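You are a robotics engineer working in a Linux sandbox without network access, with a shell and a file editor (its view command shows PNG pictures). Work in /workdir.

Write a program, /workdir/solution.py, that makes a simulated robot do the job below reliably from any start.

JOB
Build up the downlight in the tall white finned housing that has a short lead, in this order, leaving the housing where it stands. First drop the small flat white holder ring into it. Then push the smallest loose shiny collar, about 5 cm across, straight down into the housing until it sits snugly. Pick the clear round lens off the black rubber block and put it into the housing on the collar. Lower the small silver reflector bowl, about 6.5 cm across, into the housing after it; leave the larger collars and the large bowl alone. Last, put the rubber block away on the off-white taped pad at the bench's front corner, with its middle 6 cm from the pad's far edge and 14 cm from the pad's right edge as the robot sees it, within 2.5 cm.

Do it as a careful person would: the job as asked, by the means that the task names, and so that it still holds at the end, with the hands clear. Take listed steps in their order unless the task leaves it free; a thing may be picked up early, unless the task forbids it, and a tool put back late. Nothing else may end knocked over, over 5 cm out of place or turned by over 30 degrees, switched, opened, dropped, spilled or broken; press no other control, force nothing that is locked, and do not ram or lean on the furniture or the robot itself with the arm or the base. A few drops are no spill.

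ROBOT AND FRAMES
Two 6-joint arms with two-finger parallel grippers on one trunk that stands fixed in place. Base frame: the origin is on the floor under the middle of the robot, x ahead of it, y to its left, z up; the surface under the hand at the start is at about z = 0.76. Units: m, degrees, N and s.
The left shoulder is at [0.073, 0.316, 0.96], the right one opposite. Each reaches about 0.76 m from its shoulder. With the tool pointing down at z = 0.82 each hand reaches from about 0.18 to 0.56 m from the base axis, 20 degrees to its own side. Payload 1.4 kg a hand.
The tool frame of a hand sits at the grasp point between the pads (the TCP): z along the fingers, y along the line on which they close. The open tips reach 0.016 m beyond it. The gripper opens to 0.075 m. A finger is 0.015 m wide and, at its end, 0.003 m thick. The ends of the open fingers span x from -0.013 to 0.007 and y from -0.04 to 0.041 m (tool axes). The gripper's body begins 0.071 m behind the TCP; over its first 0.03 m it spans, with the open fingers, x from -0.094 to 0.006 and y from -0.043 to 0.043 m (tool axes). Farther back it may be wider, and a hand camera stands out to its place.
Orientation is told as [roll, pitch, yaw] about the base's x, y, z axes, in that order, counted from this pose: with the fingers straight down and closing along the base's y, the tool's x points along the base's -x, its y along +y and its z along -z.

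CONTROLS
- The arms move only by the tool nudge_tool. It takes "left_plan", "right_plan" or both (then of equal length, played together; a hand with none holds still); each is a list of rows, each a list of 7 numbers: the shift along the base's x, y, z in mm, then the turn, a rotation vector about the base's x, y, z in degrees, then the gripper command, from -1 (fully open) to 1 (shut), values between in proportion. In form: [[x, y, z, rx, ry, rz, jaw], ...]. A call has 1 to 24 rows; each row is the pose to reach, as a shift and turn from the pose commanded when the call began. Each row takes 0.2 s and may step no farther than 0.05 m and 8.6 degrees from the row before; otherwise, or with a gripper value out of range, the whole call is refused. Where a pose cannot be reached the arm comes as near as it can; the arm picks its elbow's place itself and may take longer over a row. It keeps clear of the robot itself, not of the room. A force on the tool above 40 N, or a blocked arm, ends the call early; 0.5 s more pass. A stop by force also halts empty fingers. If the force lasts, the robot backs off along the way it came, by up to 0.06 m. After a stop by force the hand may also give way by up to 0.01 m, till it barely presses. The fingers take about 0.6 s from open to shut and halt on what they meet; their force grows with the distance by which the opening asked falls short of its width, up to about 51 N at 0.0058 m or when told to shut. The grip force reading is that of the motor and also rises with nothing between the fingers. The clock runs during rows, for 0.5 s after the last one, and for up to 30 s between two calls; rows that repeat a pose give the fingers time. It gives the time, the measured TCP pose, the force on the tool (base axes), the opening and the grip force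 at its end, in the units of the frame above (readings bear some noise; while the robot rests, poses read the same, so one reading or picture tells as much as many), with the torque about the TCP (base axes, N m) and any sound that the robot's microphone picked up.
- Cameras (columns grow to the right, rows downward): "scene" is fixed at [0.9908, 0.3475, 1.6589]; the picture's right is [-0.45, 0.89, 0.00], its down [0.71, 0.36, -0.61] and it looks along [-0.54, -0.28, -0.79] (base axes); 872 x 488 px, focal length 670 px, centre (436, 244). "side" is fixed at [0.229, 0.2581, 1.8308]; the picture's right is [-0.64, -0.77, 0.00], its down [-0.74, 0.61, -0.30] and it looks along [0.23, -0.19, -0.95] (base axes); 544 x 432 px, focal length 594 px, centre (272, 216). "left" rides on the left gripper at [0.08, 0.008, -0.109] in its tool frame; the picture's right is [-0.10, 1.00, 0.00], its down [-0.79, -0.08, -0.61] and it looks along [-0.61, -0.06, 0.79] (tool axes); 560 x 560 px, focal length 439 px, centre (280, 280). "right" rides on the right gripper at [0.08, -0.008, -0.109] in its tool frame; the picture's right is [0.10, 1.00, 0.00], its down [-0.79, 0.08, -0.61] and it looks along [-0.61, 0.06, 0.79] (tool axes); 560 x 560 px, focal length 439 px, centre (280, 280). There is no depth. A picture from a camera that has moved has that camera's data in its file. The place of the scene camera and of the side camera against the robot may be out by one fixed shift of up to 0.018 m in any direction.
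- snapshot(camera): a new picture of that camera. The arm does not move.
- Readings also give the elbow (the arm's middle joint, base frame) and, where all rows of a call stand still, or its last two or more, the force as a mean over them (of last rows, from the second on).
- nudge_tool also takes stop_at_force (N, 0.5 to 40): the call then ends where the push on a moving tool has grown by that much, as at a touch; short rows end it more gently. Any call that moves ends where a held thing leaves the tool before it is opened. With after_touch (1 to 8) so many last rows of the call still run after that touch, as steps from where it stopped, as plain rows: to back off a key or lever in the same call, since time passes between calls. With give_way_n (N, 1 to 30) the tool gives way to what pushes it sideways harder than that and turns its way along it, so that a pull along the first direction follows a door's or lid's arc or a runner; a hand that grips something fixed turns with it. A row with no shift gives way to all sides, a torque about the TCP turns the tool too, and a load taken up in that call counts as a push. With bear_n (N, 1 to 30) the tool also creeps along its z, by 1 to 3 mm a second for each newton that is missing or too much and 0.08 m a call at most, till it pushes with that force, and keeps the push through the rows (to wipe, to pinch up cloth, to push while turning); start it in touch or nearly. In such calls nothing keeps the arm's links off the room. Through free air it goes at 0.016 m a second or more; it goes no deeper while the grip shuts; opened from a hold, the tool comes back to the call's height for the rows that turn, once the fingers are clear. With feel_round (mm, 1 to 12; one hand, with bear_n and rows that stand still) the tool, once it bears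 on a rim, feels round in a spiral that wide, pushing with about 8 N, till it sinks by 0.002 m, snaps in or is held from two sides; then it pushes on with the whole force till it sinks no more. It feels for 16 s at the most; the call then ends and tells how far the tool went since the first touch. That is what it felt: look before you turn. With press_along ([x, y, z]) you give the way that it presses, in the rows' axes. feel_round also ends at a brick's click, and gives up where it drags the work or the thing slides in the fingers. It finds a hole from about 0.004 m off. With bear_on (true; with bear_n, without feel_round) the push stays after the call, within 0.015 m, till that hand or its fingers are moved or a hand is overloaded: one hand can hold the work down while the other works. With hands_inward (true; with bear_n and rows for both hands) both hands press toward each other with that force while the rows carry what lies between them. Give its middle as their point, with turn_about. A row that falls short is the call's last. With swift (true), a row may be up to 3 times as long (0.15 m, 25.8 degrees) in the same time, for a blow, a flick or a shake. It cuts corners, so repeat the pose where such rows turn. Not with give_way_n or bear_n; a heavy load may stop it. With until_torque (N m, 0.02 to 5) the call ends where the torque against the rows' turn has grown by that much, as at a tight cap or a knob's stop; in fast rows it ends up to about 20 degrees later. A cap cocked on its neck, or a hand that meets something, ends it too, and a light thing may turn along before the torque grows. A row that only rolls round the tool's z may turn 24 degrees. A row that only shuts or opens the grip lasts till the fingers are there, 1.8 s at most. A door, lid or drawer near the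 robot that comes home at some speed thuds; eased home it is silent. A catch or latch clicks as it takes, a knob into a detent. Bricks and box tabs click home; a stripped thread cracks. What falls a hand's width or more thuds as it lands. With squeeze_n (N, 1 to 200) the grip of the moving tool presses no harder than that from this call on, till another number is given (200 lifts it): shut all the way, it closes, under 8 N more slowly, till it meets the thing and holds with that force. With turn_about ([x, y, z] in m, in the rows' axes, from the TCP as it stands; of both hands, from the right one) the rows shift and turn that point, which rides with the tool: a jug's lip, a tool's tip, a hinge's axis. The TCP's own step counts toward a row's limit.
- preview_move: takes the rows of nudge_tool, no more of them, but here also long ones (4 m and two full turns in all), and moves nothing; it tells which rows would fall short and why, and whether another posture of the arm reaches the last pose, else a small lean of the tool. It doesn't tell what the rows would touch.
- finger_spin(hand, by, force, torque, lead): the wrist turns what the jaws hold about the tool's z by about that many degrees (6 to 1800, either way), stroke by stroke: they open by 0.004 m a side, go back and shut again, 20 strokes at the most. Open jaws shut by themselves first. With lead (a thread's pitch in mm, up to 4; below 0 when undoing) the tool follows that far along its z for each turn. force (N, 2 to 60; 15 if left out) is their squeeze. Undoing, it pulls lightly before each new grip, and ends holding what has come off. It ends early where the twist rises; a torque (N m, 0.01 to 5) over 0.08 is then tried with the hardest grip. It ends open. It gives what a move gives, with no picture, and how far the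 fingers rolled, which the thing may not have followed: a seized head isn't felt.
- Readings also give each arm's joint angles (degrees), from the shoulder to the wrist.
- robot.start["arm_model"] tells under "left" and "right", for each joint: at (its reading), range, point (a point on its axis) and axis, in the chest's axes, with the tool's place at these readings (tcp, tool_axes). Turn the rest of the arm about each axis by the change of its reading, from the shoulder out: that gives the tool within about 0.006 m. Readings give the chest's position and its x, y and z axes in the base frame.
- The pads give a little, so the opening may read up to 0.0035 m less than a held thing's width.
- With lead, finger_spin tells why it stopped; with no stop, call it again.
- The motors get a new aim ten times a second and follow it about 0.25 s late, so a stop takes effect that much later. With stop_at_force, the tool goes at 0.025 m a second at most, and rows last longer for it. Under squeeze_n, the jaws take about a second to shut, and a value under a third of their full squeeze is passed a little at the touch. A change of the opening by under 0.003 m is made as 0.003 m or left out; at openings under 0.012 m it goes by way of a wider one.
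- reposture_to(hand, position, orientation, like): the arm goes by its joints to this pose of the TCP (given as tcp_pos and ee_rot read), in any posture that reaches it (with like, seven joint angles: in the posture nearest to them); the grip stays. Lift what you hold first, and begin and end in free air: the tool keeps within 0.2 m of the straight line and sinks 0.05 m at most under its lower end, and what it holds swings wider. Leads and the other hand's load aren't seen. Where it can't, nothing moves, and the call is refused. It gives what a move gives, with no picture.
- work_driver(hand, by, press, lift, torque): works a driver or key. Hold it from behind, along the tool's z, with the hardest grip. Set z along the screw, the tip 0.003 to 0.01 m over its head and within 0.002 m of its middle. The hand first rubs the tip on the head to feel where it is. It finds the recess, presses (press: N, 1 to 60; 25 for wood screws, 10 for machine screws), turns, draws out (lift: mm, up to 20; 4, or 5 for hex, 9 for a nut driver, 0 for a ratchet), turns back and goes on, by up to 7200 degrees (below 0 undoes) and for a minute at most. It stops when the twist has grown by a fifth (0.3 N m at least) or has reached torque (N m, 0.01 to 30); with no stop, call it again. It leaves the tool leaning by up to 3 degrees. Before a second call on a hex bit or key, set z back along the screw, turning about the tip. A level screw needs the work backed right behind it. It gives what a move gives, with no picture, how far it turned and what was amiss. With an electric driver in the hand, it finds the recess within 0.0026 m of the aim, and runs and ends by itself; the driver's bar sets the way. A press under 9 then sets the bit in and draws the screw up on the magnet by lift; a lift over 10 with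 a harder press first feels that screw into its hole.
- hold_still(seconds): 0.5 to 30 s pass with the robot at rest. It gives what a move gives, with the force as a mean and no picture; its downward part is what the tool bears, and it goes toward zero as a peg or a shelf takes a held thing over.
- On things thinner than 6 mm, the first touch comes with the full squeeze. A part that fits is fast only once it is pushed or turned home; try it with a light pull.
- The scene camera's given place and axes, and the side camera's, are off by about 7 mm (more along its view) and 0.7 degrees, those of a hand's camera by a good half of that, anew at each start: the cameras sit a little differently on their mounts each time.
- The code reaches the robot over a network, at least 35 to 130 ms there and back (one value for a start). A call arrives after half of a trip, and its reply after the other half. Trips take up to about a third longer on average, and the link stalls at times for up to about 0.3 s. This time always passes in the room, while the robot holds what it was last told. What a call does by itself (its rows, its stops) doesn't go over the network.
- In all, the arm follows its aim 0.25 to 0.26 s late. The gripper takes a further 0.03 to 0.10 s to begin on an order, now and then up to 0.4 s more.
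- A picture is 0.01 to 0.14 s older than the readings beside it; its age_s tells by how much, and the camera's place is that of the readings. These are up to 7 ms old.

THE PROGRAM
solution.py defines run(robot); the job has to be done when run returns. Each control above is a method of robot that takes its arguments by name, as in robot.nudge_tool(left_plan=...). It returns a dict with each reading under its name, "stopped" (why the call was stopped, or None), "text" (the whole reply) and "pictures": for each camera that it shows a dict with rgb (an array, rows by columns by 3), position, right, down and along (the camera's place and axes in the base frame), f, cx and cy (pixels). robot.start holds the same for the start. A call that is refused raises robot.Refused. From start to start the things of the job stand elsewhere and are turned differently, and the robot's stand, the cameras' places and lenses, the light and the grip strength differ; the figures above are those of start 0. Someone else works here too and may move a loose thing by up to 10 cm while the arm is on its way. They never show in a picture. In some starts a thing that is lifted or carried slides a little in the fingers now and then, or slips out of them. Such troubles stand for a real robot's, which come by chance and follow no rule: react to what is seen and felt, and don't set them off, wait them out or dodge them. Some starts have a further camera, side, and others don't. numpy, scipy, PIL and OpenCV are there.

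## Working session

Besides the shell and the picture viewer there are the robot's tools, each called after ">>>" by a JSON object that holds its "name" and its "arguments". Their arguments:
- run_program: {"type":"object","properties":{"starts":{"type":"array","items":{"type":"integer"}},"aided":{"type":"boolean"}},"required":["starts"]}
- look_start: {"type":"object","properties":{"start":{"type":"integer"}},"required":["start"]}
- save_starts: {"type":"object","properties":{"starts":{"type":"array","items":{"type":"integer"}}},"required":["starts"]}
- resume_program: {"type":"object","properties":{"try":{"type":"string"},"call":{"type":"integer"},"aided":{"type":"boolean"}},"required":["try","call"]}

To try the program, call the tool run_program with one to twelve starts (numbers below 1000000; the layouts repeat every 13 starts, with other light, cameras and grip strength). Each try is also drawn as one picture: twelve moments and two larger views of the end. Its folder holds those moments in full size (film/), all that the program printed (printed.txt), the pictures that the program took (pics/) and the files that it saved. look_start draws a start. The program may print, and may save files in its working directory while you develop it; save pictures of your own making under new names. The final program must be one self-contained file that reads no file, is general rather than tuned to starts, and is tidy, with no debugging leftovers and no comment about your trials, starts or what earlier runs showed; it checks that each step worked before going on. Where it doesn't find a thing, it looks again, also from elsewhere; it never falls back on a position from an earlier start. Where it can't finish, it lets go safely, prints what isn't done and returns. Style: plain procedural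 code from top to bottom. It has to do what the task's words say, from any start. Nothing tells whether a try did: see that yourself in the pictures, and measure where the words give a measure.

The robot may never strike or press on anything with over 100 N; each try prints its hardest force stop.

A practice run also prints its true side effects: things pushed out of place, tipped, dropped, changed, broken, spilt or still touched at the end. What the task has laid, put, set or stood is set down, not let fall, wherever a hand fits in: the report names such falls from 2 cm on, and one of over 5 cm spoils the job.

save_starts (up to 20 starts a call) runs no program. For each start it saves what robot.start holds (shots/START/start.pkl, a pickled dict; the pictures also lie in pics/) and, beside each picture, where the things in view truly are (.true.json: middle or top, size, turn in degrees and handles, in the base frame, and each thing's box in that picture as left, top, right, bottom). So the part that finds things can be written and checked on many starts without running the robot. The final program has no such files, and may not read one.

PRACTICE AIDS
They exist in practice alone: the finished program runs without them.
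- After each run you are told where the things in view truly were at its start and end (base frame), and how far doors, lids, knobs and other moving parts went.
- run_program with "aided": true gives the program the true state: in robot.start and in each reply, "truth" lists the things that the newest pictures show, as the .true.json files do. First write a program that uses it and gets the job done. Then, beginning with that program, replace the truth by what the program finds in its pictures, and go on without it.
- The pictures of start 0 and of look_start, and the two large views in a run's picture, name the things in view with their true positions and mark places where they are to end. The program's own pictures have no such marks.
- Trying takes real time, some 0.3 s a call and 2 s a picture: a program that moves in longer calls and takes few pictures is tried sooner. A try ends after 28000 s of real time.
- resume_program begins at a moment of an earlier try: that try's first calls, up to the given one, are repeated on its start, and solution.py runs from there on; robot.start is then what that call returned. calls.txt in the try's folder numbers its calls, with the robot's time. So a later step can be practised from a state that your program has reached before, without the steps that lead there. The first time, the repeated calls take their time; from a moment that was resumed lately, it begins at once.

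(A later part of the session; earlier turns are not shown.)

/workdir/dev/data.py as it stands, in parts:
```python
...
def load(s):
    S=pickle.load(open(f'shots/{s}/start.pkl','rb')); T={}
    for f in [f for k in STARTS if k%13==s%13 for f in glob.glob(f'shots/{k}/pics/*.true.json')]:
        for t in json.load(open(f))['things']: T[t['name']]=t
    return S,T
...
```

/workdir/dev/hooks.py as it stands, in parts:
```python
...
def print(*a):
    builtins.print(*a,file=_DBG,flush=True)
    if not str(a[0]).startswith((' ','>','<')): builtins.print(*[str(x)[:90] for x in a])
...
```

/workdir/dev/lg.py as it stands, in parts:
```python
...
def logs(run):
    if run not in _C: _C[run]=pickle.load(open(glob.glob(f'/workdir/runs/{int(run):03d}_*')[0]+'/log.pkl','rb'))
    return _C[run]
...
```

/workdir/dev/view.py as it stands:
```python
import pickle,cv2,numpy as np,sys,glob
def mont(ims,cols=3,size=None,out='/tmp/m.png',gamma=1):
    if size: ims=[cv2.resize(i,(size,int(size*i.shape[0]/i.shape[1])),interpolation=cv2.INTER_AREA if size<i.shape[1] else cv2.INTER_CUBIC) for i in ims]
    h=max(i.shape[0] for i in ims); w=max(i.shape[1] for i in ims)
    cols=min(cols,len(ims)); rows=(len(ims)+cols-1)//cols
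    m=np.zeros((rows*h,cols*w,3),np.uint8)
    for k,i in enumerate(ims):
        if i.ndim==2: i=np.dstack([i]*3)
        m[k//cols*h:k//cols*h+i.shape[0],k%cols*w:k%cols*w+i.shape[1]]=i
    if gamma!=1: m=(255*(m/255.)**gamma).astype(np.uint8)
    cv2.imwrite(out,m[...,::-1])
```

```bash
cd /workdir; grep -n -A24 "put_in \['collar" runs/020_start1/dbg.txt | cut -c1-190 | head -34; echo; grep -A30 "put_in \['collar" runs/020_start0/dbg.txt | cut -c1-190 | grep -A6 release; echo;  grep -E "release|TRUE|bear|lies_in|press" runs/020_start6/dbg.txt | cut -c1-190 | head -40
```

```text
45:> put_in ['collar'] t=70.6 call=77
46-> line_up [] t=70.6 call=77
47-   [19] see_load collar [546.   85.8 871.9] d [ 0.  -0.2  0.2] tilt [-0.1  0.6]  q 0.64 err [-1.  -0.2  2.9]
48-   [20] confirm housing [546.5  87.6 829.4] d [0.  2.1 2.4] tilt [ 0.5 -0.1]  q 0.89 err [-0.5 -0.4  1.4]
49-   [21] see_load collar [546.9  87.1 861.6] d [0.  0.2 0.2] tilt [-0.   0.5]  q 0.60 err [-1.1  0.1  2.6]
50-   [22] confirm housing [546.9  87.7 829.4] d [ 0.5  0.4 -0. ] tilt [ 0.1 -0.1]  q 0.90 err [-0.1 -0.3  1.4]
51-  release collar top [547.5  87.  834.7] off [ 0.8 -0.3 21. ]
52-  TRUE [('collar', [0.549, 0.087, 0.817], 0, [0.803, 0.832]), ('housing', [0.547, 0.088, 0.794], 0, [0.76, 0.828])]
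53-  TRUE [('collar', [0.547, 0.088, 0.79], 0, [0.776, 0.804]), ('housing', [0.547, 0.088, 0.794], 0, [0.76, 0.828])]
54-> press_collar [] t=85.9 call=94
55-   [23] confirm housing [565.6  78.2 834.6] d [18.7 -9.4  5.2] tilt [2.4 1.7]  q 0.29 err [ 20.6 -12.8 -40.4]
56-< raised press_collar RuntimeError('the housing is not to be seen under the hand')
57-collar: the housing is not to be seen under the hand
58-> let_go [] t=88.5 call=98
59-> locate ['collar'] t=97.8 call=101
60-   [24] confirm collar [113.3 578.9 780.4] d [-0.7  4.9 -7.6] tilt [-0.3  0.2]  q 0.18 err [ -54.7   76.9 -160.6]
61-   [25] confirm collar [199.1 488.1 801.1] d [-4.9 -4.9 13.1] tilt [0.1 0. ]  q 0.16 err [  31.1  -13.9 -139.9]
62-   [26] confirm collar [191.2 488.9 785.6] d [ 10.7 -37.6  -2.4] tilt [-0.3 -0.6]  q 0.17 err [  23.2  -13.1 -155.4]
63-   [27] confirm collar [376.8 702.6 767.2] d [ -4.2  17.6 -20.8] tilt [ 0.1 -0.3]  q 0.36 err [ -72.2  131.6 -157.8]
64-   [28] confirm collar [488.9 554.9 795.4] d [-7.6 -1.1  7.4] tilt [-0.2 -0. ]  q 0.17 err [  39.9  -16.1 -129.6]
65-   [29] confirm collar [470.1 615.1 752.2] d [-25.4  13.6 -35.8] tilt [0.4 0.2]  q 0.22 err [  21.1   44.1 -172.8]
66-   [30] confirm collar [113.7 573.2 788.7] d [-0.3  0.7  0.7] tilt [-0.4 -0.1]  q 0.22 err [ -53.3   74.2 -152.3]
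67-   [31] confirm collar [195.7 483.8 802.8] d [-5.3 -4.7 14.8] tilt [ 0.1 -0.1]  q 0.19 err [  28.7  -15.2 -138.2]
68-   [32] confirm collar [177.7 524.4 797.2] d [-2.8 -0.6  9.2] tilt [ 0.1 -0.1]  q 0.13 err [  10.7   25.4 -143.8]
69-   [33] confirm collar [561.8 467.5 796. ] d [-3.7 -0.   8. ] tilt [-0.3  0. ]  q 0.17 err [  42.8  -23.5 -124. ]

  release collar top [654.2 202.  841.4] off [ 6.  -1.  19.6]
  TRUE [('collar', [0.654, 0.204, 0.821], 1, [0.807, 0.836]), ('housing', [0.655, 0.204, 0.794], 0, [0.76, 0.828])]
  TRUE [('collar', [0.656, 0.204, 0.79], 0, [0.776, 0.804]), ('housing', [0.653, 0.204, 0.794], 0, [0.76, 0.828])]
> press_collar [] t=71.1 call=87
   [23] confirm housing [656.8 200.3 833.6] d [ 2.9 -2.1  0.3] tilt [2.8 1.5]  q 0.25 err [  6.8  -6.7 -28.4]
< raised press_collar RuntimeError('the housing is not to be seen under the hand')
collar: the housing is not to be seen under the hand

  release ring top [589.6   3.5 815.2] off [0.3 0.1 3.4]
  TRUE [('ring', [0.593, 0.011, 0.803], 1, [0.802, 0.805]), ('housing', [0.593, 0.011, 0.794], 0, [0.76, 0.828])]
  TRUE [('ring', [0.593, 0.011, 0.778], 0, [0.776, 0.779]), ('housing', [0.593, 0.011, 0.794], 0, [0.76, 0.828])]
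> lies_in_housing ['ring'] t=36.8 call=41
   [11] lies_in_housing housing [589.9  10.4 831.6] d [-0.1  6.9 -5.4] tilt [0.9 1.7]  q 0.94 err [-3.1 -0.6  3.6]
   [12] lies_in_housing ring [589.   11.4 783.1] d [0.5 0.2 0.5] tilt [1.  0.8]  q 0.98 err [-4.   0.4  4.1]
  release collar top [589.1   3.5 843.8] off [ 2.1 -0.9 20.3]
  TRUE [('collar', [0.592, 0.011, 0.82], 2, [0.805, 0.836]), ('housing', [0.593, 0.011, 0.794], 0, [0.76, 0.828])]
  TRUE [('collar', [0.593, 0.01, 0.79], 0, [0.776, 0.804]), ('housing', [0.592, 0.011, 0.794], 0, [0.76, 0.829])]
> press_collar [] t=74.5 call=83
  bear [0.5835, 0.0073, 0.8258] [-5.4, 2.6, 12.9] None
> lies_in_housing ['collar'] t=89.3 call=92
   [24] lies_in_housing housing [577.2  15.7 823.3] d [ -8.1   8.3 -13.8] tilt [1.3 2.8]  q 0.94 err [-9.8  1.7 -4.7]
   [25] lies_in_housing collar [576.1  16.7 799. ] d [ 0.1  0.5 -0.3] tilt [ 0.3 -1.2]  q 0.61 err [-11.9   3.7  -5. ]
  release lens top [585.2   7.6 816.7] off [ 4.1 -2.6  2.2]
  TRUE [('lens', [0.582, 0.016, 0.812], 1, [0.81, 0.814]), ('housing', [0.587, 0.014, 0.794], 0, [0.76, 0.828])]
  TRUE [('lens', [0.583, 0.015, 0.806], 1, [0.804, 0.808]), ('housing', [0.586, 0.014, 0.795], 1, [0.76, 0.829])]
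> lies_in_housing ['lens'] t=129.4 call=138
   [39] lies_in_housing housing [579.4   0.9 827.9] d [-5.2 -5.8 -8.6] tilt [0.8 2.3]  q 0.96 err [-5.6  0.9 -0.1]
   [40] lies_in_housing lens [583.5   8.6 807.5] d [5.  7.4 0.6] tilt [0.3 1.5]  q 0.96 err [-6.5  1.6  0.5]
  release reflector top [398.7 186.1 791.4] off [ 0.7 -0.4  7.2]
  TRUE [('reflector', [0.401, 0.188, 0.776], 0, [0.76, 0.793]), ('housing', [0.585, 0.0, 0.794], 0, [0.76, 0.828])]
  TRUE [('reflector', [0.401, 0.188, 0.776], 0, [0.76, 0.793]), ('housing', [0.585, 0.0, 0.794], 0, [0.76, 0.828])]
  release reflector top [399.1 182.9 790.4] off [0.1 0.1 7.2]
  TRUE [('reflector', [0.401, 0.186, 0.777], 0, [0.76, 0.794]), ('housing', [0.585, 0.0, 0.794], 0, [0.76, 0.828])]
  TRUE [('reflector', [0.401, 0.186, 0.776], 0, [0.76, 0.793]), ('housing', [0.585, 0.0, 0.794], 0, [0.76, 0.828])]
  release reflector top [397.8 182.  792.6] off [0.  0.5 8.3]
  TRUE [('reflector', [0.4, 0.185, 0.778], 3, [0.759, 0.797]), ('housing', [0.591, -0.002, 0.794], 0, [0.76, 0.828])]
  TRUE [('reflector', [0.401, 0.184, 0.776], 0, [0.76, 0.793]), ('housing', [0.591, -0.002, 0.794], 0, [0.76, 0.828])]
  release reflector top [399.4 180.5 792.7] off [-1.   0.4  8.4]
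  TRUE [('reflector', [0.403, 0.184, 0.777], 1, [0.76, 0.795]), ('housing', [0.591, -0.002, 0.794], 0, [0.76, 0.828])]
  TRUE [('reflector', [0.403, 0.184, 0.776], 0, [0.76, 0.793]), ('housing', [0.591, -0.002, 0.794], 0, [0.76, 0.828])]
  release reflector top [586.2  -6.6 825.4] off [-0.4  0.7  8.4]
  TRUE [('reflector', [0.592, -0.002, 0.804], 18, [0.778, 0.831]), ('housing', [0.596, -0.002, 0.794], 0, [0.76, 0.828])]
  TRUE [('reflector', [0.592, -0.001, 0.805], 26, [0.775, 0.834]), ('housing', [0.596, -0.002, 0.794], 0, [0.76, 0.828])]
> lies_in_housing ['reflector'] t=583.6 call=618
   [148] lies_in_housing housing [592.6  -2.2 836.9] d [ 6.6  5.1 -0.6] tilt [1.3 2. ]  q 0.92 err [-3.4 -0.2  8.9]
   [149] lies_in_housing reflector [586.8  -0.5 820.3] d [-5.5  1.4 -7.6] tilt [-0.9 -0.2]  q 0.45 err [ -5.2   0.5 -13.7]
```

```bash
cd /workdir; python3 - <<'E'
import json,glob
d=json.load(open(sorted(glob.glob('shots/1/pics/*scene*.true.json'))[0]))
print(d.keys())
for k in d:
    if k!='things': print(k,d[k])
for t in d['things']:
    if any(w in t['name'] for w in ('holder','downlight housing','reflector collar','lens','mouth','goal','block')) or t['name']=='reflector': print({k:v for k,v in t.items() if k!='box'})
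E
ls runs/020_start6 runs/020_start6/film
```

```text
dict_keys(['time_s', 'things'])
time_s 0.0
{'name': 'holder ring', 'centre': [0.569, 0.35, 0.762], 'size': [0.038, 0.036, 0.003], 'yaw': 107.0, 'tilt': 0, 'foot_top_z': [0.76, 0.763]}
{'name': 'downlight housing', 'centre': [0.547, 0.088, 0.794], 'size': [0.093, 0.093, 0.068], 'yaw': -76.0, 'tilt': 0, 'foot_top_z': [0.76, 0.828]}
{'name': 'reflector collar', 'centre': [0.36, 0.04, 0.774], 'size': [0.053, 0.053, 0.028], 'yaw': -90.0, 'tilt': 0, 'foot_top_z': [0.76, 0.788]}
{'name': 'first housing mouth', 'top': [0.547, 0.088, 0.775], 'size': [0.071, 0.071], 'yaw': -68.0}
{'name': 'lens', 'centre': [0.34, 0.14, 0.785], 'size': [0.045, 0.045, 0.003], 'yaw': -90.0, 'tilt': 0, 'foot_top_z': [0.784, 0.787]}
{'name': 'reflector', 'centre': [0.38, 0.24, 0.776], 'size': [0.069, 0.066, 0.033], 'yaw': -90.0, 'tilt': 0, 'foot_top_z': [0.76, 0.793]}
{'name': 'rubber block', 'centre': [0.34, 0.14, 0.772], 'size': [0.03, 0.06, 0.024], 'yaw': -90.0, 'tilt': 0, 'foot_top_z': [0.76, 0.784]}
{'name': 'small downlight housing', 'centre': [0.491, -0.169, 0.783], 'size': [0.074, 0.074, 0.046], 'yaw': -90.0, 'tilt': 0, 'foot_top_z': [0.76, 0.806]}
{'name': 'large reflector collar', 'centre': [0.368, 0.702, 0.78], 'size': [0.07, 0.07, 0.04], 'yaw': -22.0, 'tilt': 0, 'foot_top_z': [0.76, 0.8]}
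runs/020_start6:
calls.txt
dbg.txt
film
film.png
log.pkl
pics
printed.txt
solution.py

runs/020_start6/film:
00_0s.png
01_21s.png
02_62s.png
03_99s.png
04_133s.png
05_200s.png
06_262s.png
07_345s.png
08_397s.png
09_443s.png
10_542s.png
11_594s.png
```

```bash
cd /workdir; sed -n '/press_collar/,$p' runs/020_start6/dbg.txt | cut -c1-170 | head -100
```

```text
> press_collar [] t=74.5 call=83
   [23] confirm housing [585.3   7.3 837.1] d [-4.6  3.3 -0. ] tilt [-0. -0.]  q 0.97 err [-1.7 -6.7  9.1]
  bear [0.5835, 0.0073, 0.8258] [-5.4, 2.6, 12.9] None
<  tip [580.7   8.8 846.7] gap 0.0 F [-4.5  2.8 -2.8] 
> lies_in_housing ['collar'] t=89.3 call=92
   [24] lies_in_housing housing [577.2  15.7 823.3] d [ -8.1   8.3 -13.8] tilt [1.3 2.8]  q 0.94 err [-9.8  1.7 -4.7]
   [25] lies_in_housing collar [576.1  16.7 799. ] d [ 0.1  0.5 -0.3] tilt [ 0.3 -1.2]  q 0.61 err [-11.9   3.7  -5. ]
<  tip [613.7  12.2 928.3] gap 0.0 F [16.4 -4.8  2. ] True
> build_in ['lens'] t=92.6 call=96
> locate ['lens'] t=92.6 call=96
   [26] confirm lens [387.5  38.4 790.7] d [-1.   1.4  3.7] tilt [ 0.1 -0.4]  q 1.00 err [-2.5 -1.6  3.7]
> take ['lens', 29] t=96.8 call=101
   [27] take block [389.   36.7 781.9] d [ 2.8 -1.3 -5.6] tilt [-0.2  0. ] yaw 2 q 0.81 err [-1.  -3.3 -2.1]
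   [28] confirm lens [386.4  29.4 792.7] d [ 0.2 -8.6  2.1] tilt [-0.4 -0.9]  q 0.96 err [ -3.6 -10.6   5.7]
   [29] confirm lens [385.5  29.3 792.8] d [-0.1 -0.6  0.2] tilt [-0.1 -0.1]  q 0.99 err [ -4.5 -10.7   5.8]
   [30] see_load lens [385.1  30.9 812.8] d [0.4 0.3 0.4] tilt [0.  0.5]  q 1.00 err [ -3.9 -10.1   6.8]
> put_in ['lens'] t=107.0 call=112
> line_up [] t=107.0 call=112
   [31] see_load lens [585.7  12.  847.3] d [-0.8  0.2 -0.9] tilt [ 0.8 -0.1]  q 0.71 err [-1.3 -5.   8.3]
   [32] confirm housing [585.6   9.4 836.8] d [-1.4 -2.6  9.8] tilt [0.6 0.9]  q 0.93 err [-1.4 -4.6  8.8]
   [33] see_load lens [586.    7.7 847.4] d [ 0.1 -0.2  0.5] tilt [-0.4 -1. ]  q 0.85 err [-2.  -6.3  8.4]
   [34] confirm housing [584.4   7.2 836.8] d [-1.5 -2.  -0.1] tilt [0.1 0.1]  q 0.93 err [-2.6 -6.8  8.8]
   [35] see_load lens [589.2   4.2 838.1] d [ 5.2 -2.8 -4.1] tilt [0.2 0.3]  q 0.92 err [ 2.2 -9.8  3.1]
   [36] confirm housing [584.4   7.2 835.5] d [-0.   0.1 -1.3] tilt [ 0.  -0.1]  q 0.90 err [-2.6 -6.8  7.5]
   [37] see_load lens [584.    7.5 843. ] d [-0.4 -0.3  0.6] tilt [1.2 1.5]  q 0.96 err [  2.  -10.5   4. ]
   [38] confirm housing [584.6   6.7 836.6] d [ 0.3 -0.5  1.1] tilt [-0.1 -0.1]  q 0.92 err [-2.4 -7.3  8.6]
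  release lens top [585.2   7.6 816.7] off [ 4.1 -2.6  2.2]
  TRUE [('lens', [0.582, 0.016, 0.812], 1, [0.81, 0.814]), ('housing', [0.587, 0.014, 0.794], 0, [0.76, 0.828])]
  TRUE [('lens', [0.583, 0.015, 0.806], 1, [0.804, 0.808]), ('housing', [0.586, 0.014, 0.795], 1, [0.76, 0.829])]
> lies_in_housing ['lens'] t=129.4 call=138
   [39] lies_in_housing housing [579.4   0.9 827.9] d [-5.2 -5.8 -8.6] tilt [0.8 2.3]  q 0.96 err [-5.6  0.9 -0.1]
   [40] lies_in_housing lens [583.5   8.6 807.5] d [5.  7.4 0.6] tilt [0.3 1.5]  q 0.96 err [-6.5  1.6  0.5]
<  tip [614.9  11.3 935.8] gap 48.599999999999994 F [11.5 -5.2  2.5] True
> build_in ['reflector'] t=132.7 call=142
> locate ['reflector'] t=132.7 call=142
   [41] confirm reflector [428.9 141.1 787.8] d [-1.6  0.6  2.8] tilt [ 1.4 -0.9]  q 0.91 err [-1.1  1.1 -5.2]
> take ['reflector', 31] t=136.4 call=147
   [42] confirm reflector [406.4 169.9 791.6] d [-19.7  32.7   3.8] tilt [0.2 0.1]  q 0.92 err [  0.4 -15.1  -1.4]
   [43] confirm reflector [400.6 185.8 791.4] d [-6.  16.  -0.1] tilt [-0.4 -2.8]  q 0.67 err [-3.4 -2.2 -1.6]
   [44] see_load reflector [401.2 186.  811.7] d [ 1.8 -0.5  0.1] tilt [2.2 2.5]  q 0.88 err [-2.8 -3.  -2.3]
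> put_in ['reflector'] t=153.3 call=158
> line_up [] t=153.3 call=158
   [45] see_load reflector [585.6  -1.3 869.5] d [-0.   0.2 -0.1] tilt [2.5 2.2]  q 0.62 err [-4.4 -7.3  0.5]
   [46] confirm housing [579.   -5.9 837.1] d [-6.5 -4.4 10.1] tilt [-0.8  1.7]  q 0.73 err [-6.  -5.9  9.1]
   [47] see_load reflector [580.2  -5.7 869. ] d [-0.5 -0.3  0.3] tilt [2.1 2.4]  q 0.45 err [-4.8 -6.7 -0. ]
< raised line_up RuntimeError('the reflector sits badly in the fingers')
< raised put_in RuntimeError('the reflector sits badly in the fingers')
reflector: the reflector sits badly in the fingers
> let_go [] t=161.0 call=167
> lower_till_borne [] t=169.6 call=174
<  tip [398.1 186.5 784.2] gap 32.2 F [-1.4  0.2 -0.4] 
  release reflector top [398.7 186.1 791.4] off [ 0.7 -0.4  7.2]
  TRUE [('reflector', [0.401, 0.188, 0.776], 0, [0.76, 0.793]), ('housing', [0.585, 0.0, 0.794], 0, [0.76, 0.828])]
  TRUE [('reflector', [0.401, 0.188, 0.776], 0, [0.76, 0.793]), ('housing', [0.585, 0.0, 0.794], 0, [0.76, 0.828])]
> locate ['reflector'] t=178.7 call=182
   [48] confirm reflector [396.6 193.7 787.4] d [-0.9 -0.8  2.4] tilt [ 2.4 -0.8]  q 0.86 err [-4.4  5.7 -5.6]
> take ['reflector', 29] t=181.1 call=186
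   [49] confirm reflector [398.3 187.4 791. ] d [4.  0.7 3.7] tilt [1.8 1.4]  q 0.99 err [-2.7 -0.6 -2. ]
   [50] confirm reflector [398.7 183.7 790.7] d [-0.8 -2.3 -0.5] tilt [ 0.2 -0.3]  q 0.99 err [-2.3 -4.3 -2.3]
   [51] see_load reflector [397.9 183.9 809.9] d [-0.5 -0.4 -0. ] tilt [-0.1  0. ]  q 0.89 err [-2.1 -4.1 -2.1]
> put_in ['reflector'] t=199.0 call=197
> line_up [] t=199.0 call=197
   [52] see_load reflector [584.5  -0.9 866. ] d [-0.1  0.4 -0.6] tilt [-0.9 -1.7]  q 0.76 err [-2.5 -7.9  1. ]
   [53] confirm housing [582.3  -7.2 836.5] d [-3.2 -5.7  9.5] tilt [-2.   1.9]  q 0.74 err [-2.7 -7.2  8.5]
   [54] see_load reflector [584.6  -4.7 874. ] d [ 0.  -0.3  3.1] tilt [-1.  -7.5]  q 0.64 err [-3.4 -4.7  0. ]
   [55] confirm housing [584.7  -4.8 837.4] d [1.1 1.2 1.1] tilt [ 1.1 -1.7]  q 0.73 err [-0.3 -4.8  9.4]
   [56] see_load reflector [585.1  -8.  868.1] d [ 0.2  0.3 -2.7] tilt [-1.7 -3.3]  q 0.66 err [-2.9 -6.   0.1]
   [57] confirm housing [582.9  -6.6 837.2] d [-0.4 -0.9 -0.1] tilt [-0.2 -0.2]  q 0.77 err [-2.1 -6.6  9.2]
   [58] see_load reflector [582.2  -8.  862. ] d [-0.6 -0.2 -0.2] tilt [-1.3 -2.2]  q 0.87 err [-2.8 -6.  -1. ]
   [59] confirm housing [582.6  -6.7 836.2] d [-0.2 -0.3 -1. ] tilt [-0. -0.]  q 0.66 err [-2.4 -6.7  8.2]
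   [60] see_load reflector [584.9  -7.1 870.4] d [ 1.7 -0.4  3.3] tilt [-1.8 -3.1]  q 0.62 err [-2.1 -5.1 -0.6]
   [61] confirm housing [583.8  -5.2 837.7] d [1.3 1.6 1.5] tilt [ 0.1 -0. ]  q 0.71 err [-1.2 -5.2  9.7]
   [62] see_load reflector [582.8  -4.6 864.8] d [-1.3  0.6 -2.9] tilt [-0.9 -2. ]  q 0.76 err [-2.2 -3.6 -0.2]
   [63] confirm housing [583.8  -4.2 836.7] d [-0.1  1.1 -1. ] tilt [0.1 0.1]  q 0.69 err [-1.2 -4.2  8.7]
> line_up [] t=228.4 call=233
   [64] see_load reflector [582.5  -4.3 877.4] d [-0.1  0.1 -0.4] tilt [-0.4 -1.8]  q 0.68 err [-1.5 -6.3  1.4]
   [65] confirm housing [584.1  -6.  837.3] d [ 0.3 -1.8  0.6] tilt [0. 0.]  q 0.79 err [-0.9 -6.   9.3]
   [66] see_load reflector [585.7  -6.9 869. ] d [-0.1 -0.3 -0.2] tilt [-0.8 -2.3]  q 0.57 err [-2.3 -5.9  1. ]
   [67] confirm housing [583.3  -6.  837.2] d [-0.8 -0.  -0.1] tilt [-0.   0.1]  q 0.74 err [-1.7 -6.   9.2]
   [68] see_load reflector [583.1  -6.5 867. ] d [ 0.1  0.  -0.1] tilt [-0.6 -1.9]  q 0.58 err [-2.9 -6.5  1. ]
   [69] confirm housing [582.8  -6.3 836.9] d [-0.5 -0.3 -0.3] tilt [-0.1 -0. ]  q 0.62 err [-2.2 -6.3  8.9]
> line_up [] t=241.8 call=250
   [70] see_load reflector [581.7  -4.9 876.3] d [-0.   0.  -0.4] tilt [-0.7 -1.6]  q 0.62 err [-1.3 -5.9  1.3]
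   [71] confirm housing [582.9  -5.5 837.1] d [0.1 0.7 0.2] tilt [-0.5 -1.3]  q 0.58 err [-2.1 -5.5  9.1]
> locate ['housing'] t=244.6 call=254
   [72] confirm housing [588.4   0.2 832. ] d [2.9 1.7 5. ] tilt [2.  0.4]  q 0.52 err [3.4 0.2 4. ]
   [73] confirm housing [589.2  -4.3 826.4] d [ 3.7 -2.8 -0.6] tilt [-0.7  0.1]  q 0.14 err [ 4.2 -4.3 -1.6]
   [74] confirm housing [584.    0.8 836.4] d [-1.5  2.3  9.4] tilt [0.  0.7]  q 0.31 err [-1.   0.8  8.4]
   [75] confirm housing [580.4   7.1 785.3] d [ -5.1   8.6 -41.7] tilt [-0.9  0.5]  q 0.15 err [ -4.6   7.1 -42.7]
   [76] confirm housing [341.  160.5 831.3] d [ 18.  -39.    4.3] tilt [0.3 0.2]  q 0.19 err [-244.   160.5    3.3]
   [77] confirm housing [586.4   5.  826.1] d [ 0.9  6.5 -0.9] tilt [0.  0.3]  q 0.08 err [ 1.4  5.  -1.9]
   [78] confirm housing [227.3 320.3 839.8] d [ 31.8 -18.7  12.8] tilt [-0.2 -0.3]  q 0.21 err [-357.7  320.3   11.8]
   [79] confirm housing [586.4  -0.8 788.8] d [  0.9   0.7 -38.2] tilt [0.2 0.6]  q 0.18 err [  1.4  -0.8 -39.2]
   [80] confirm housing [576.5   5.  807.3] d [ -9.    6.5 -19.7] tilt [0.5 0.1]  q 0.23 err [ -8.5   5.  -20.7]
   [81] confirm housing [578.5   7.4 789.7] d [ -7.    8.9 -37.3] tilt [ 0.2 -0.5]  q 0.17 err [ -6.5   7.4 -38.3]
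   [82] confirm housing [588.6  -4.7 822.4] d [ 3.1 -3.2 -4.6] tilt [-1.1 -0.3]  q 0.16 err [ 3.6 -4.7 -5.6]
< raised line_up RuntimeError('the housing is not to be seen')
< raised put_in RuntimeError('the housing is not to be seen')
reflector: the housing is not to be seen
> let_go [] t=326.7 call=356
```

```bash
cd /workdir; python3 - <<'E'
s=open('dev/lg.py').read()
s=s.replace("glob.glob(f'/workdir/runs/{int(run):03d}_*')[0]","glob.glob('/workdir/runs/%03d_start%s'%(int(str(run).split('.')[0]),(str(run)+'.*').split('.')[1]))[0]")
open('dev/lg.py','w').write(s)
E
python3 dev/lg.py "20.6:50,51,47,62,63,68,33,35,149" "dict(half=150,K=1.35)"
```

```text
(no output)
```

View /tmp/m.png

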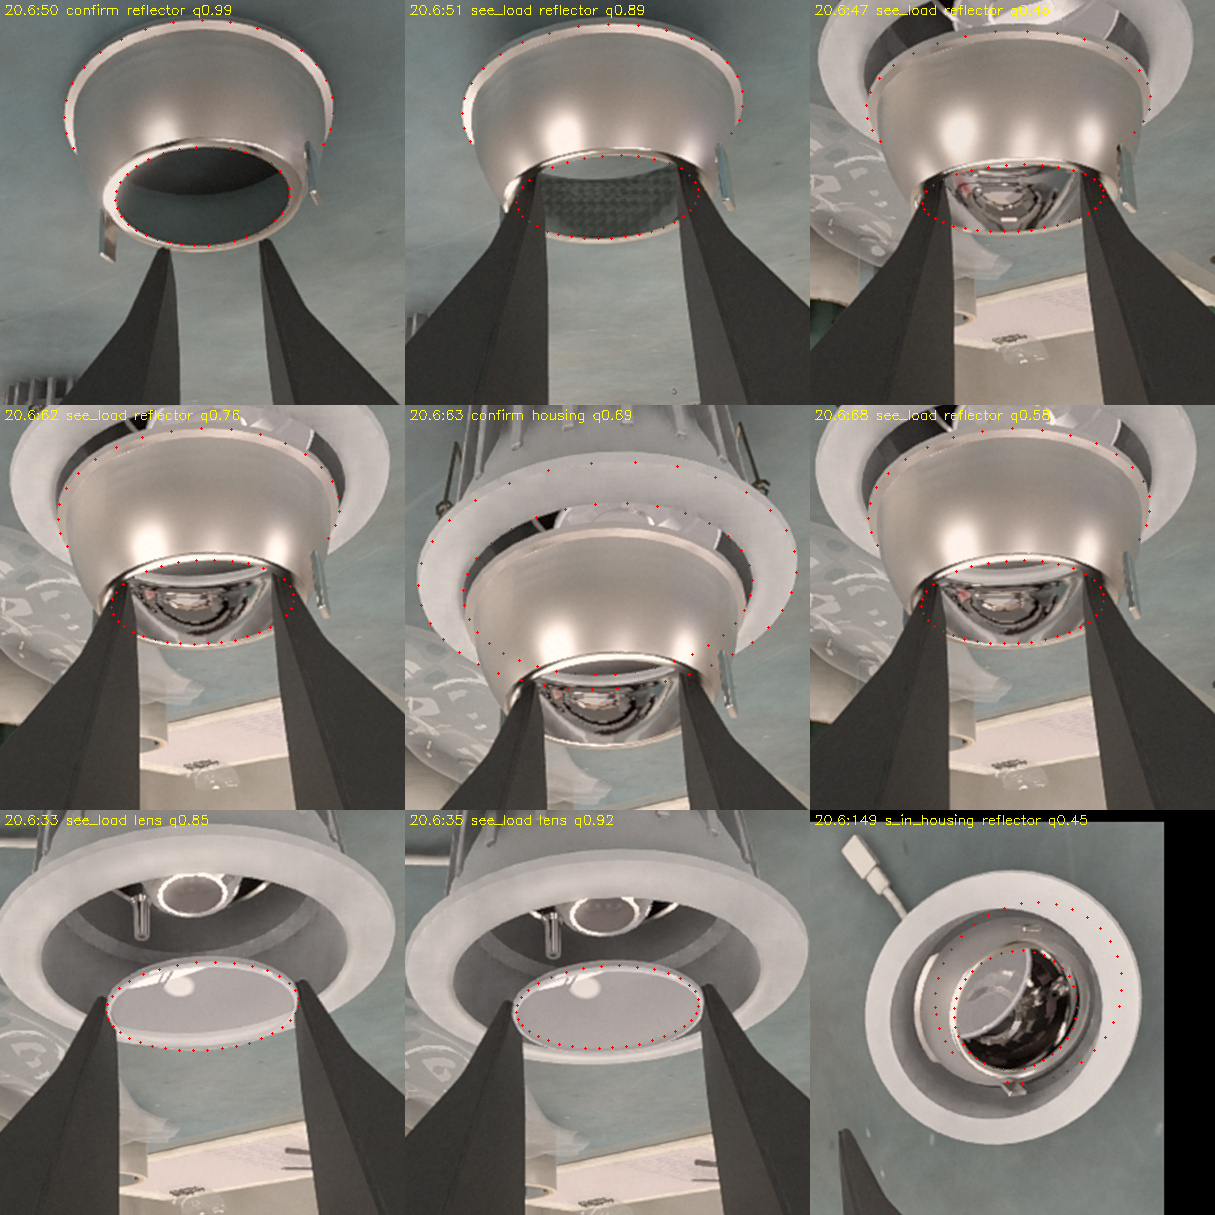

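```bash
cd /workdir; sed -n 225,236p runs/020_start6/calls.txt | cut -c1-400; grep -n "line_up\|release" runs/020_start6/dbg.txt | sed -n 8,40p | cut -c1-100; sed -n '/t=5[0-9][0-9]/,$p' runs/020_start6/dbg.txt | cut -c1-170 | tail -32
```

```text
225 221.8 s snapshot
226 222.9 s reposture_to
227 223.8 s reposture_to
228 224.6 s reposture_to
229 225.5 s reposture_to
230 225.6 s snapshot
231 226.7 s reposture_to
232 227.6 s reposture_to
233 228.4 s reposture_to
234 229.4 s reposture_to
235 230.3 s reposture_to
236 231.2 s reposture_to
90:< raised line_up RuntimeError('the reflector sits badly in the fingers')
96:  release reflector top [398.7 186.1 791.4] off [ 0.7 -0.4  7.2]
106:> line_up [] t=199.0 call=197
119:> line_up [] t=228.4 call=233
126:> line_up [] t=241.8 call=250
141:< raised line_up RuntimeError('the housing is not to be seen')
147:  release reflector top [399.1 182.9 790.4] off [0.1 0.1 7.2]
157:> line_up [] t=365.2 call=385
168:> line_up [] t=391.5 call=417
175:> line_up [] t=404.4 call=433
182:> line_up [] t=417.7 call=450
192:  release reflector top [397.8 182.  792.6] off [0.  0.5 8.3]
202:> line_up [] t=463.9 call=490
209:> line_up [] t=481.9 call=511
214:> line_up [] t=490.5 call=522
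227:> line_up [] t=516.6 call=555
237:  release reflector top [399.4 180.5 792.7] off [-1.   0.4  8.4]
247:> line_up [] t=562.7 call=595
256:  release reflector top [586.2  -6.6 825.4] off [-0.4  0.7  8.4]
> take ['reflector', 31] t=544.6 call=584
   [139] confirm reflector [401.7 182.4 791.2] d [4.4 0.2 3.8] tilt [1.  0.3]  q 0.98 err [-1.3 -1.6 -1.8]
   [140] confirm reflector [401.4 179.6 791.1] d [-0.6 -2.  -0.1] tilt [ 0.1 -0.4]  q 0.99 err [-1.6 -4.4 -1.9]
   [141] see_load reflector [399.2 180.5 810. ] d [-0.5  0.1  0.1] tilt [-0.3  0.5]  q 0.93 err [-1.8 -4.5 -1. ]
> put_in ['reflector'] t=562.7 call=595
> line_up [] t=562.7 call=595
   [142] see_load reflector [589.8   3.3 865.7] d [-0.3 -0.3 -0.3] tilt [-1.1 -1.6]  q 0.77 err [-3.2 -7.7  1.7]
   [143] confirm housing [586.6  -7.7 839.1] d [ -4.9 -10.7  12.1] tilt [-1.1 -1.8]  q 0.75 err [-4.4 -5.7 11.1]
   [144] see_load reflector [584.5  -6.2 866.9] d [-0.2  0.6 -0.3] tilt [-1. -2.]  q 0.61 err [-4.5 -6.2 -0.1]
   [145] confirm housing [585.6  -7.5 837.7] d [ 0.1 -0.4 -1.1] tilt [-0.6  0.7]  q 0.70 err [-5.4 -5.5  9.7]
   [146] see_load reflector [586.6  -6.9 868. ] d [0.6 0.1 0.5] tilt [-1.3 -3. ]  q 0.53 err [-4.4 -5.9 -0. ]
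   [147] confirm housing [585.9  -7.3 837.4] d [-0.2 -0.2 -0.3] tilt [-0.1  0.1]  q 0.66 err [-5.1 -5.3  9.4]
> lower_till_borne [] t=575.4 call=610
<  tip [586.6  -7.4 817.1] gap 36.0 F [ 7.4 -4.9  1.1] 
  release reflector top [586.2  -6.6 825.4] off [-0.4  0.7  8.4]
  TRUE [('reflector', [0.592, -0.002, 0.804], 18, [0.778, 0.831]), ('housing', [0.596, -0.002, 0.794], 0, [0.76, 0.828])]
  TRUE [('reflector', [0.592, -0.001, 0.805], 26, [0.775, 0.834]), ('housing', [0.596, -0.002, 0.794], 0, [0.76, 0.828])]
> lies_in_housing ['reflector'] t=583.6 call=618
   [148] lies_in_housing housing [592.6  -2.2 836.9] d [ 6.6  5.1 -0.6] tilt [1.3 2. ]  q 0.92 err [-3.4 -0.2  8.9]
   [149] lies_in_housing reflector [586.8  -0.5 820.3] d [-5.5  1.4 -7.6] tilt [-0.9 -0.2]  q 0.45 err [ -5.2   0.5 -13.7]
<  tip [614.8  -2.2 931.7] gap 21.0 F [13.5 -5.2  1.9] False
> put_block_away [] t=586.9 call=622
   [150] block_and_goal block [391.8  32.8 788.3] d [-3.2 10.3  4.3] tilt [ 0. -0.] yaw -5 q 0.60 err [ 1.8 -7.2  4.3]
   [151] block_and_goal block [ 165.7 -346.1  788.2] d [-4.3  6.4  4.2] tilt [0. 0.] yaw -25 q 0.37 err [-224.3 -386.1    4.2]
   [152] block_and_goal block [ 233.7 -205.8  788.2] d [-11.3  -1.8   4.2] tilt [ 0. -0.] yaw -28 q 0.39 err [-156.3 -245.8    4.2]
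   [153] block_and_goal block [ 216.6 -398.   787.3] d [ 3.1 -5.   3.3] tilt [-0.  0.] yaw 0 q 0.40 err [-173.4 -438.     3.3]
   [154] block_and_goal block [ 231.1 -285.3  784. ] d [ 8.6  7.2 -0. ] tilt [0. 0.] yaw -91 q 0.48 err [-158.9 -325.3   -0. ]
   [155] block_and_goal block [ 230.8 -263.8  784. ] d [ 2.3  0.2 -0. ] tilt [-0.  0.] yaw -88 q 0.44 err [-159.2 -303.8   -0. ]
  block/goal None
> let_go [] t=589.0 call=625
not done: block
calls 627 pics 150 real 736 s cpu 44
```

```bash
cd /workdir; python3 - <<'E'
import cv2,numpy as np
a=cv2.imread('runs/018_start1/film.png'); print(a.shape)
c=a[755:795,910:1160]; d=a[880:910,320:560]
c=cv2.resize(c,None,fx=5,fy=5,interpolation=cv2.INTER_CUBIC); d=cv2.resize(d,None,fx=5,fy=5,interpolation=cv2.INTER_CUBIC)
m=np.zeros((350,1250,3),'u1'); m[:200]=c; m[200:,:1200]=d
cv2.imwrite('/tmp/m.png',m)
E
ls start0/pics pics | head -30; grep -rl "goal" start0 shots/1 pics 2>/dev/null | head
```

```text
(1000, 1280, 3)
pics:

start0/pics:
000_left.json
000_left.png
000_right.json
000_right.png
000_scene.json
000_scene.png
000_side.json
000_side.png
```

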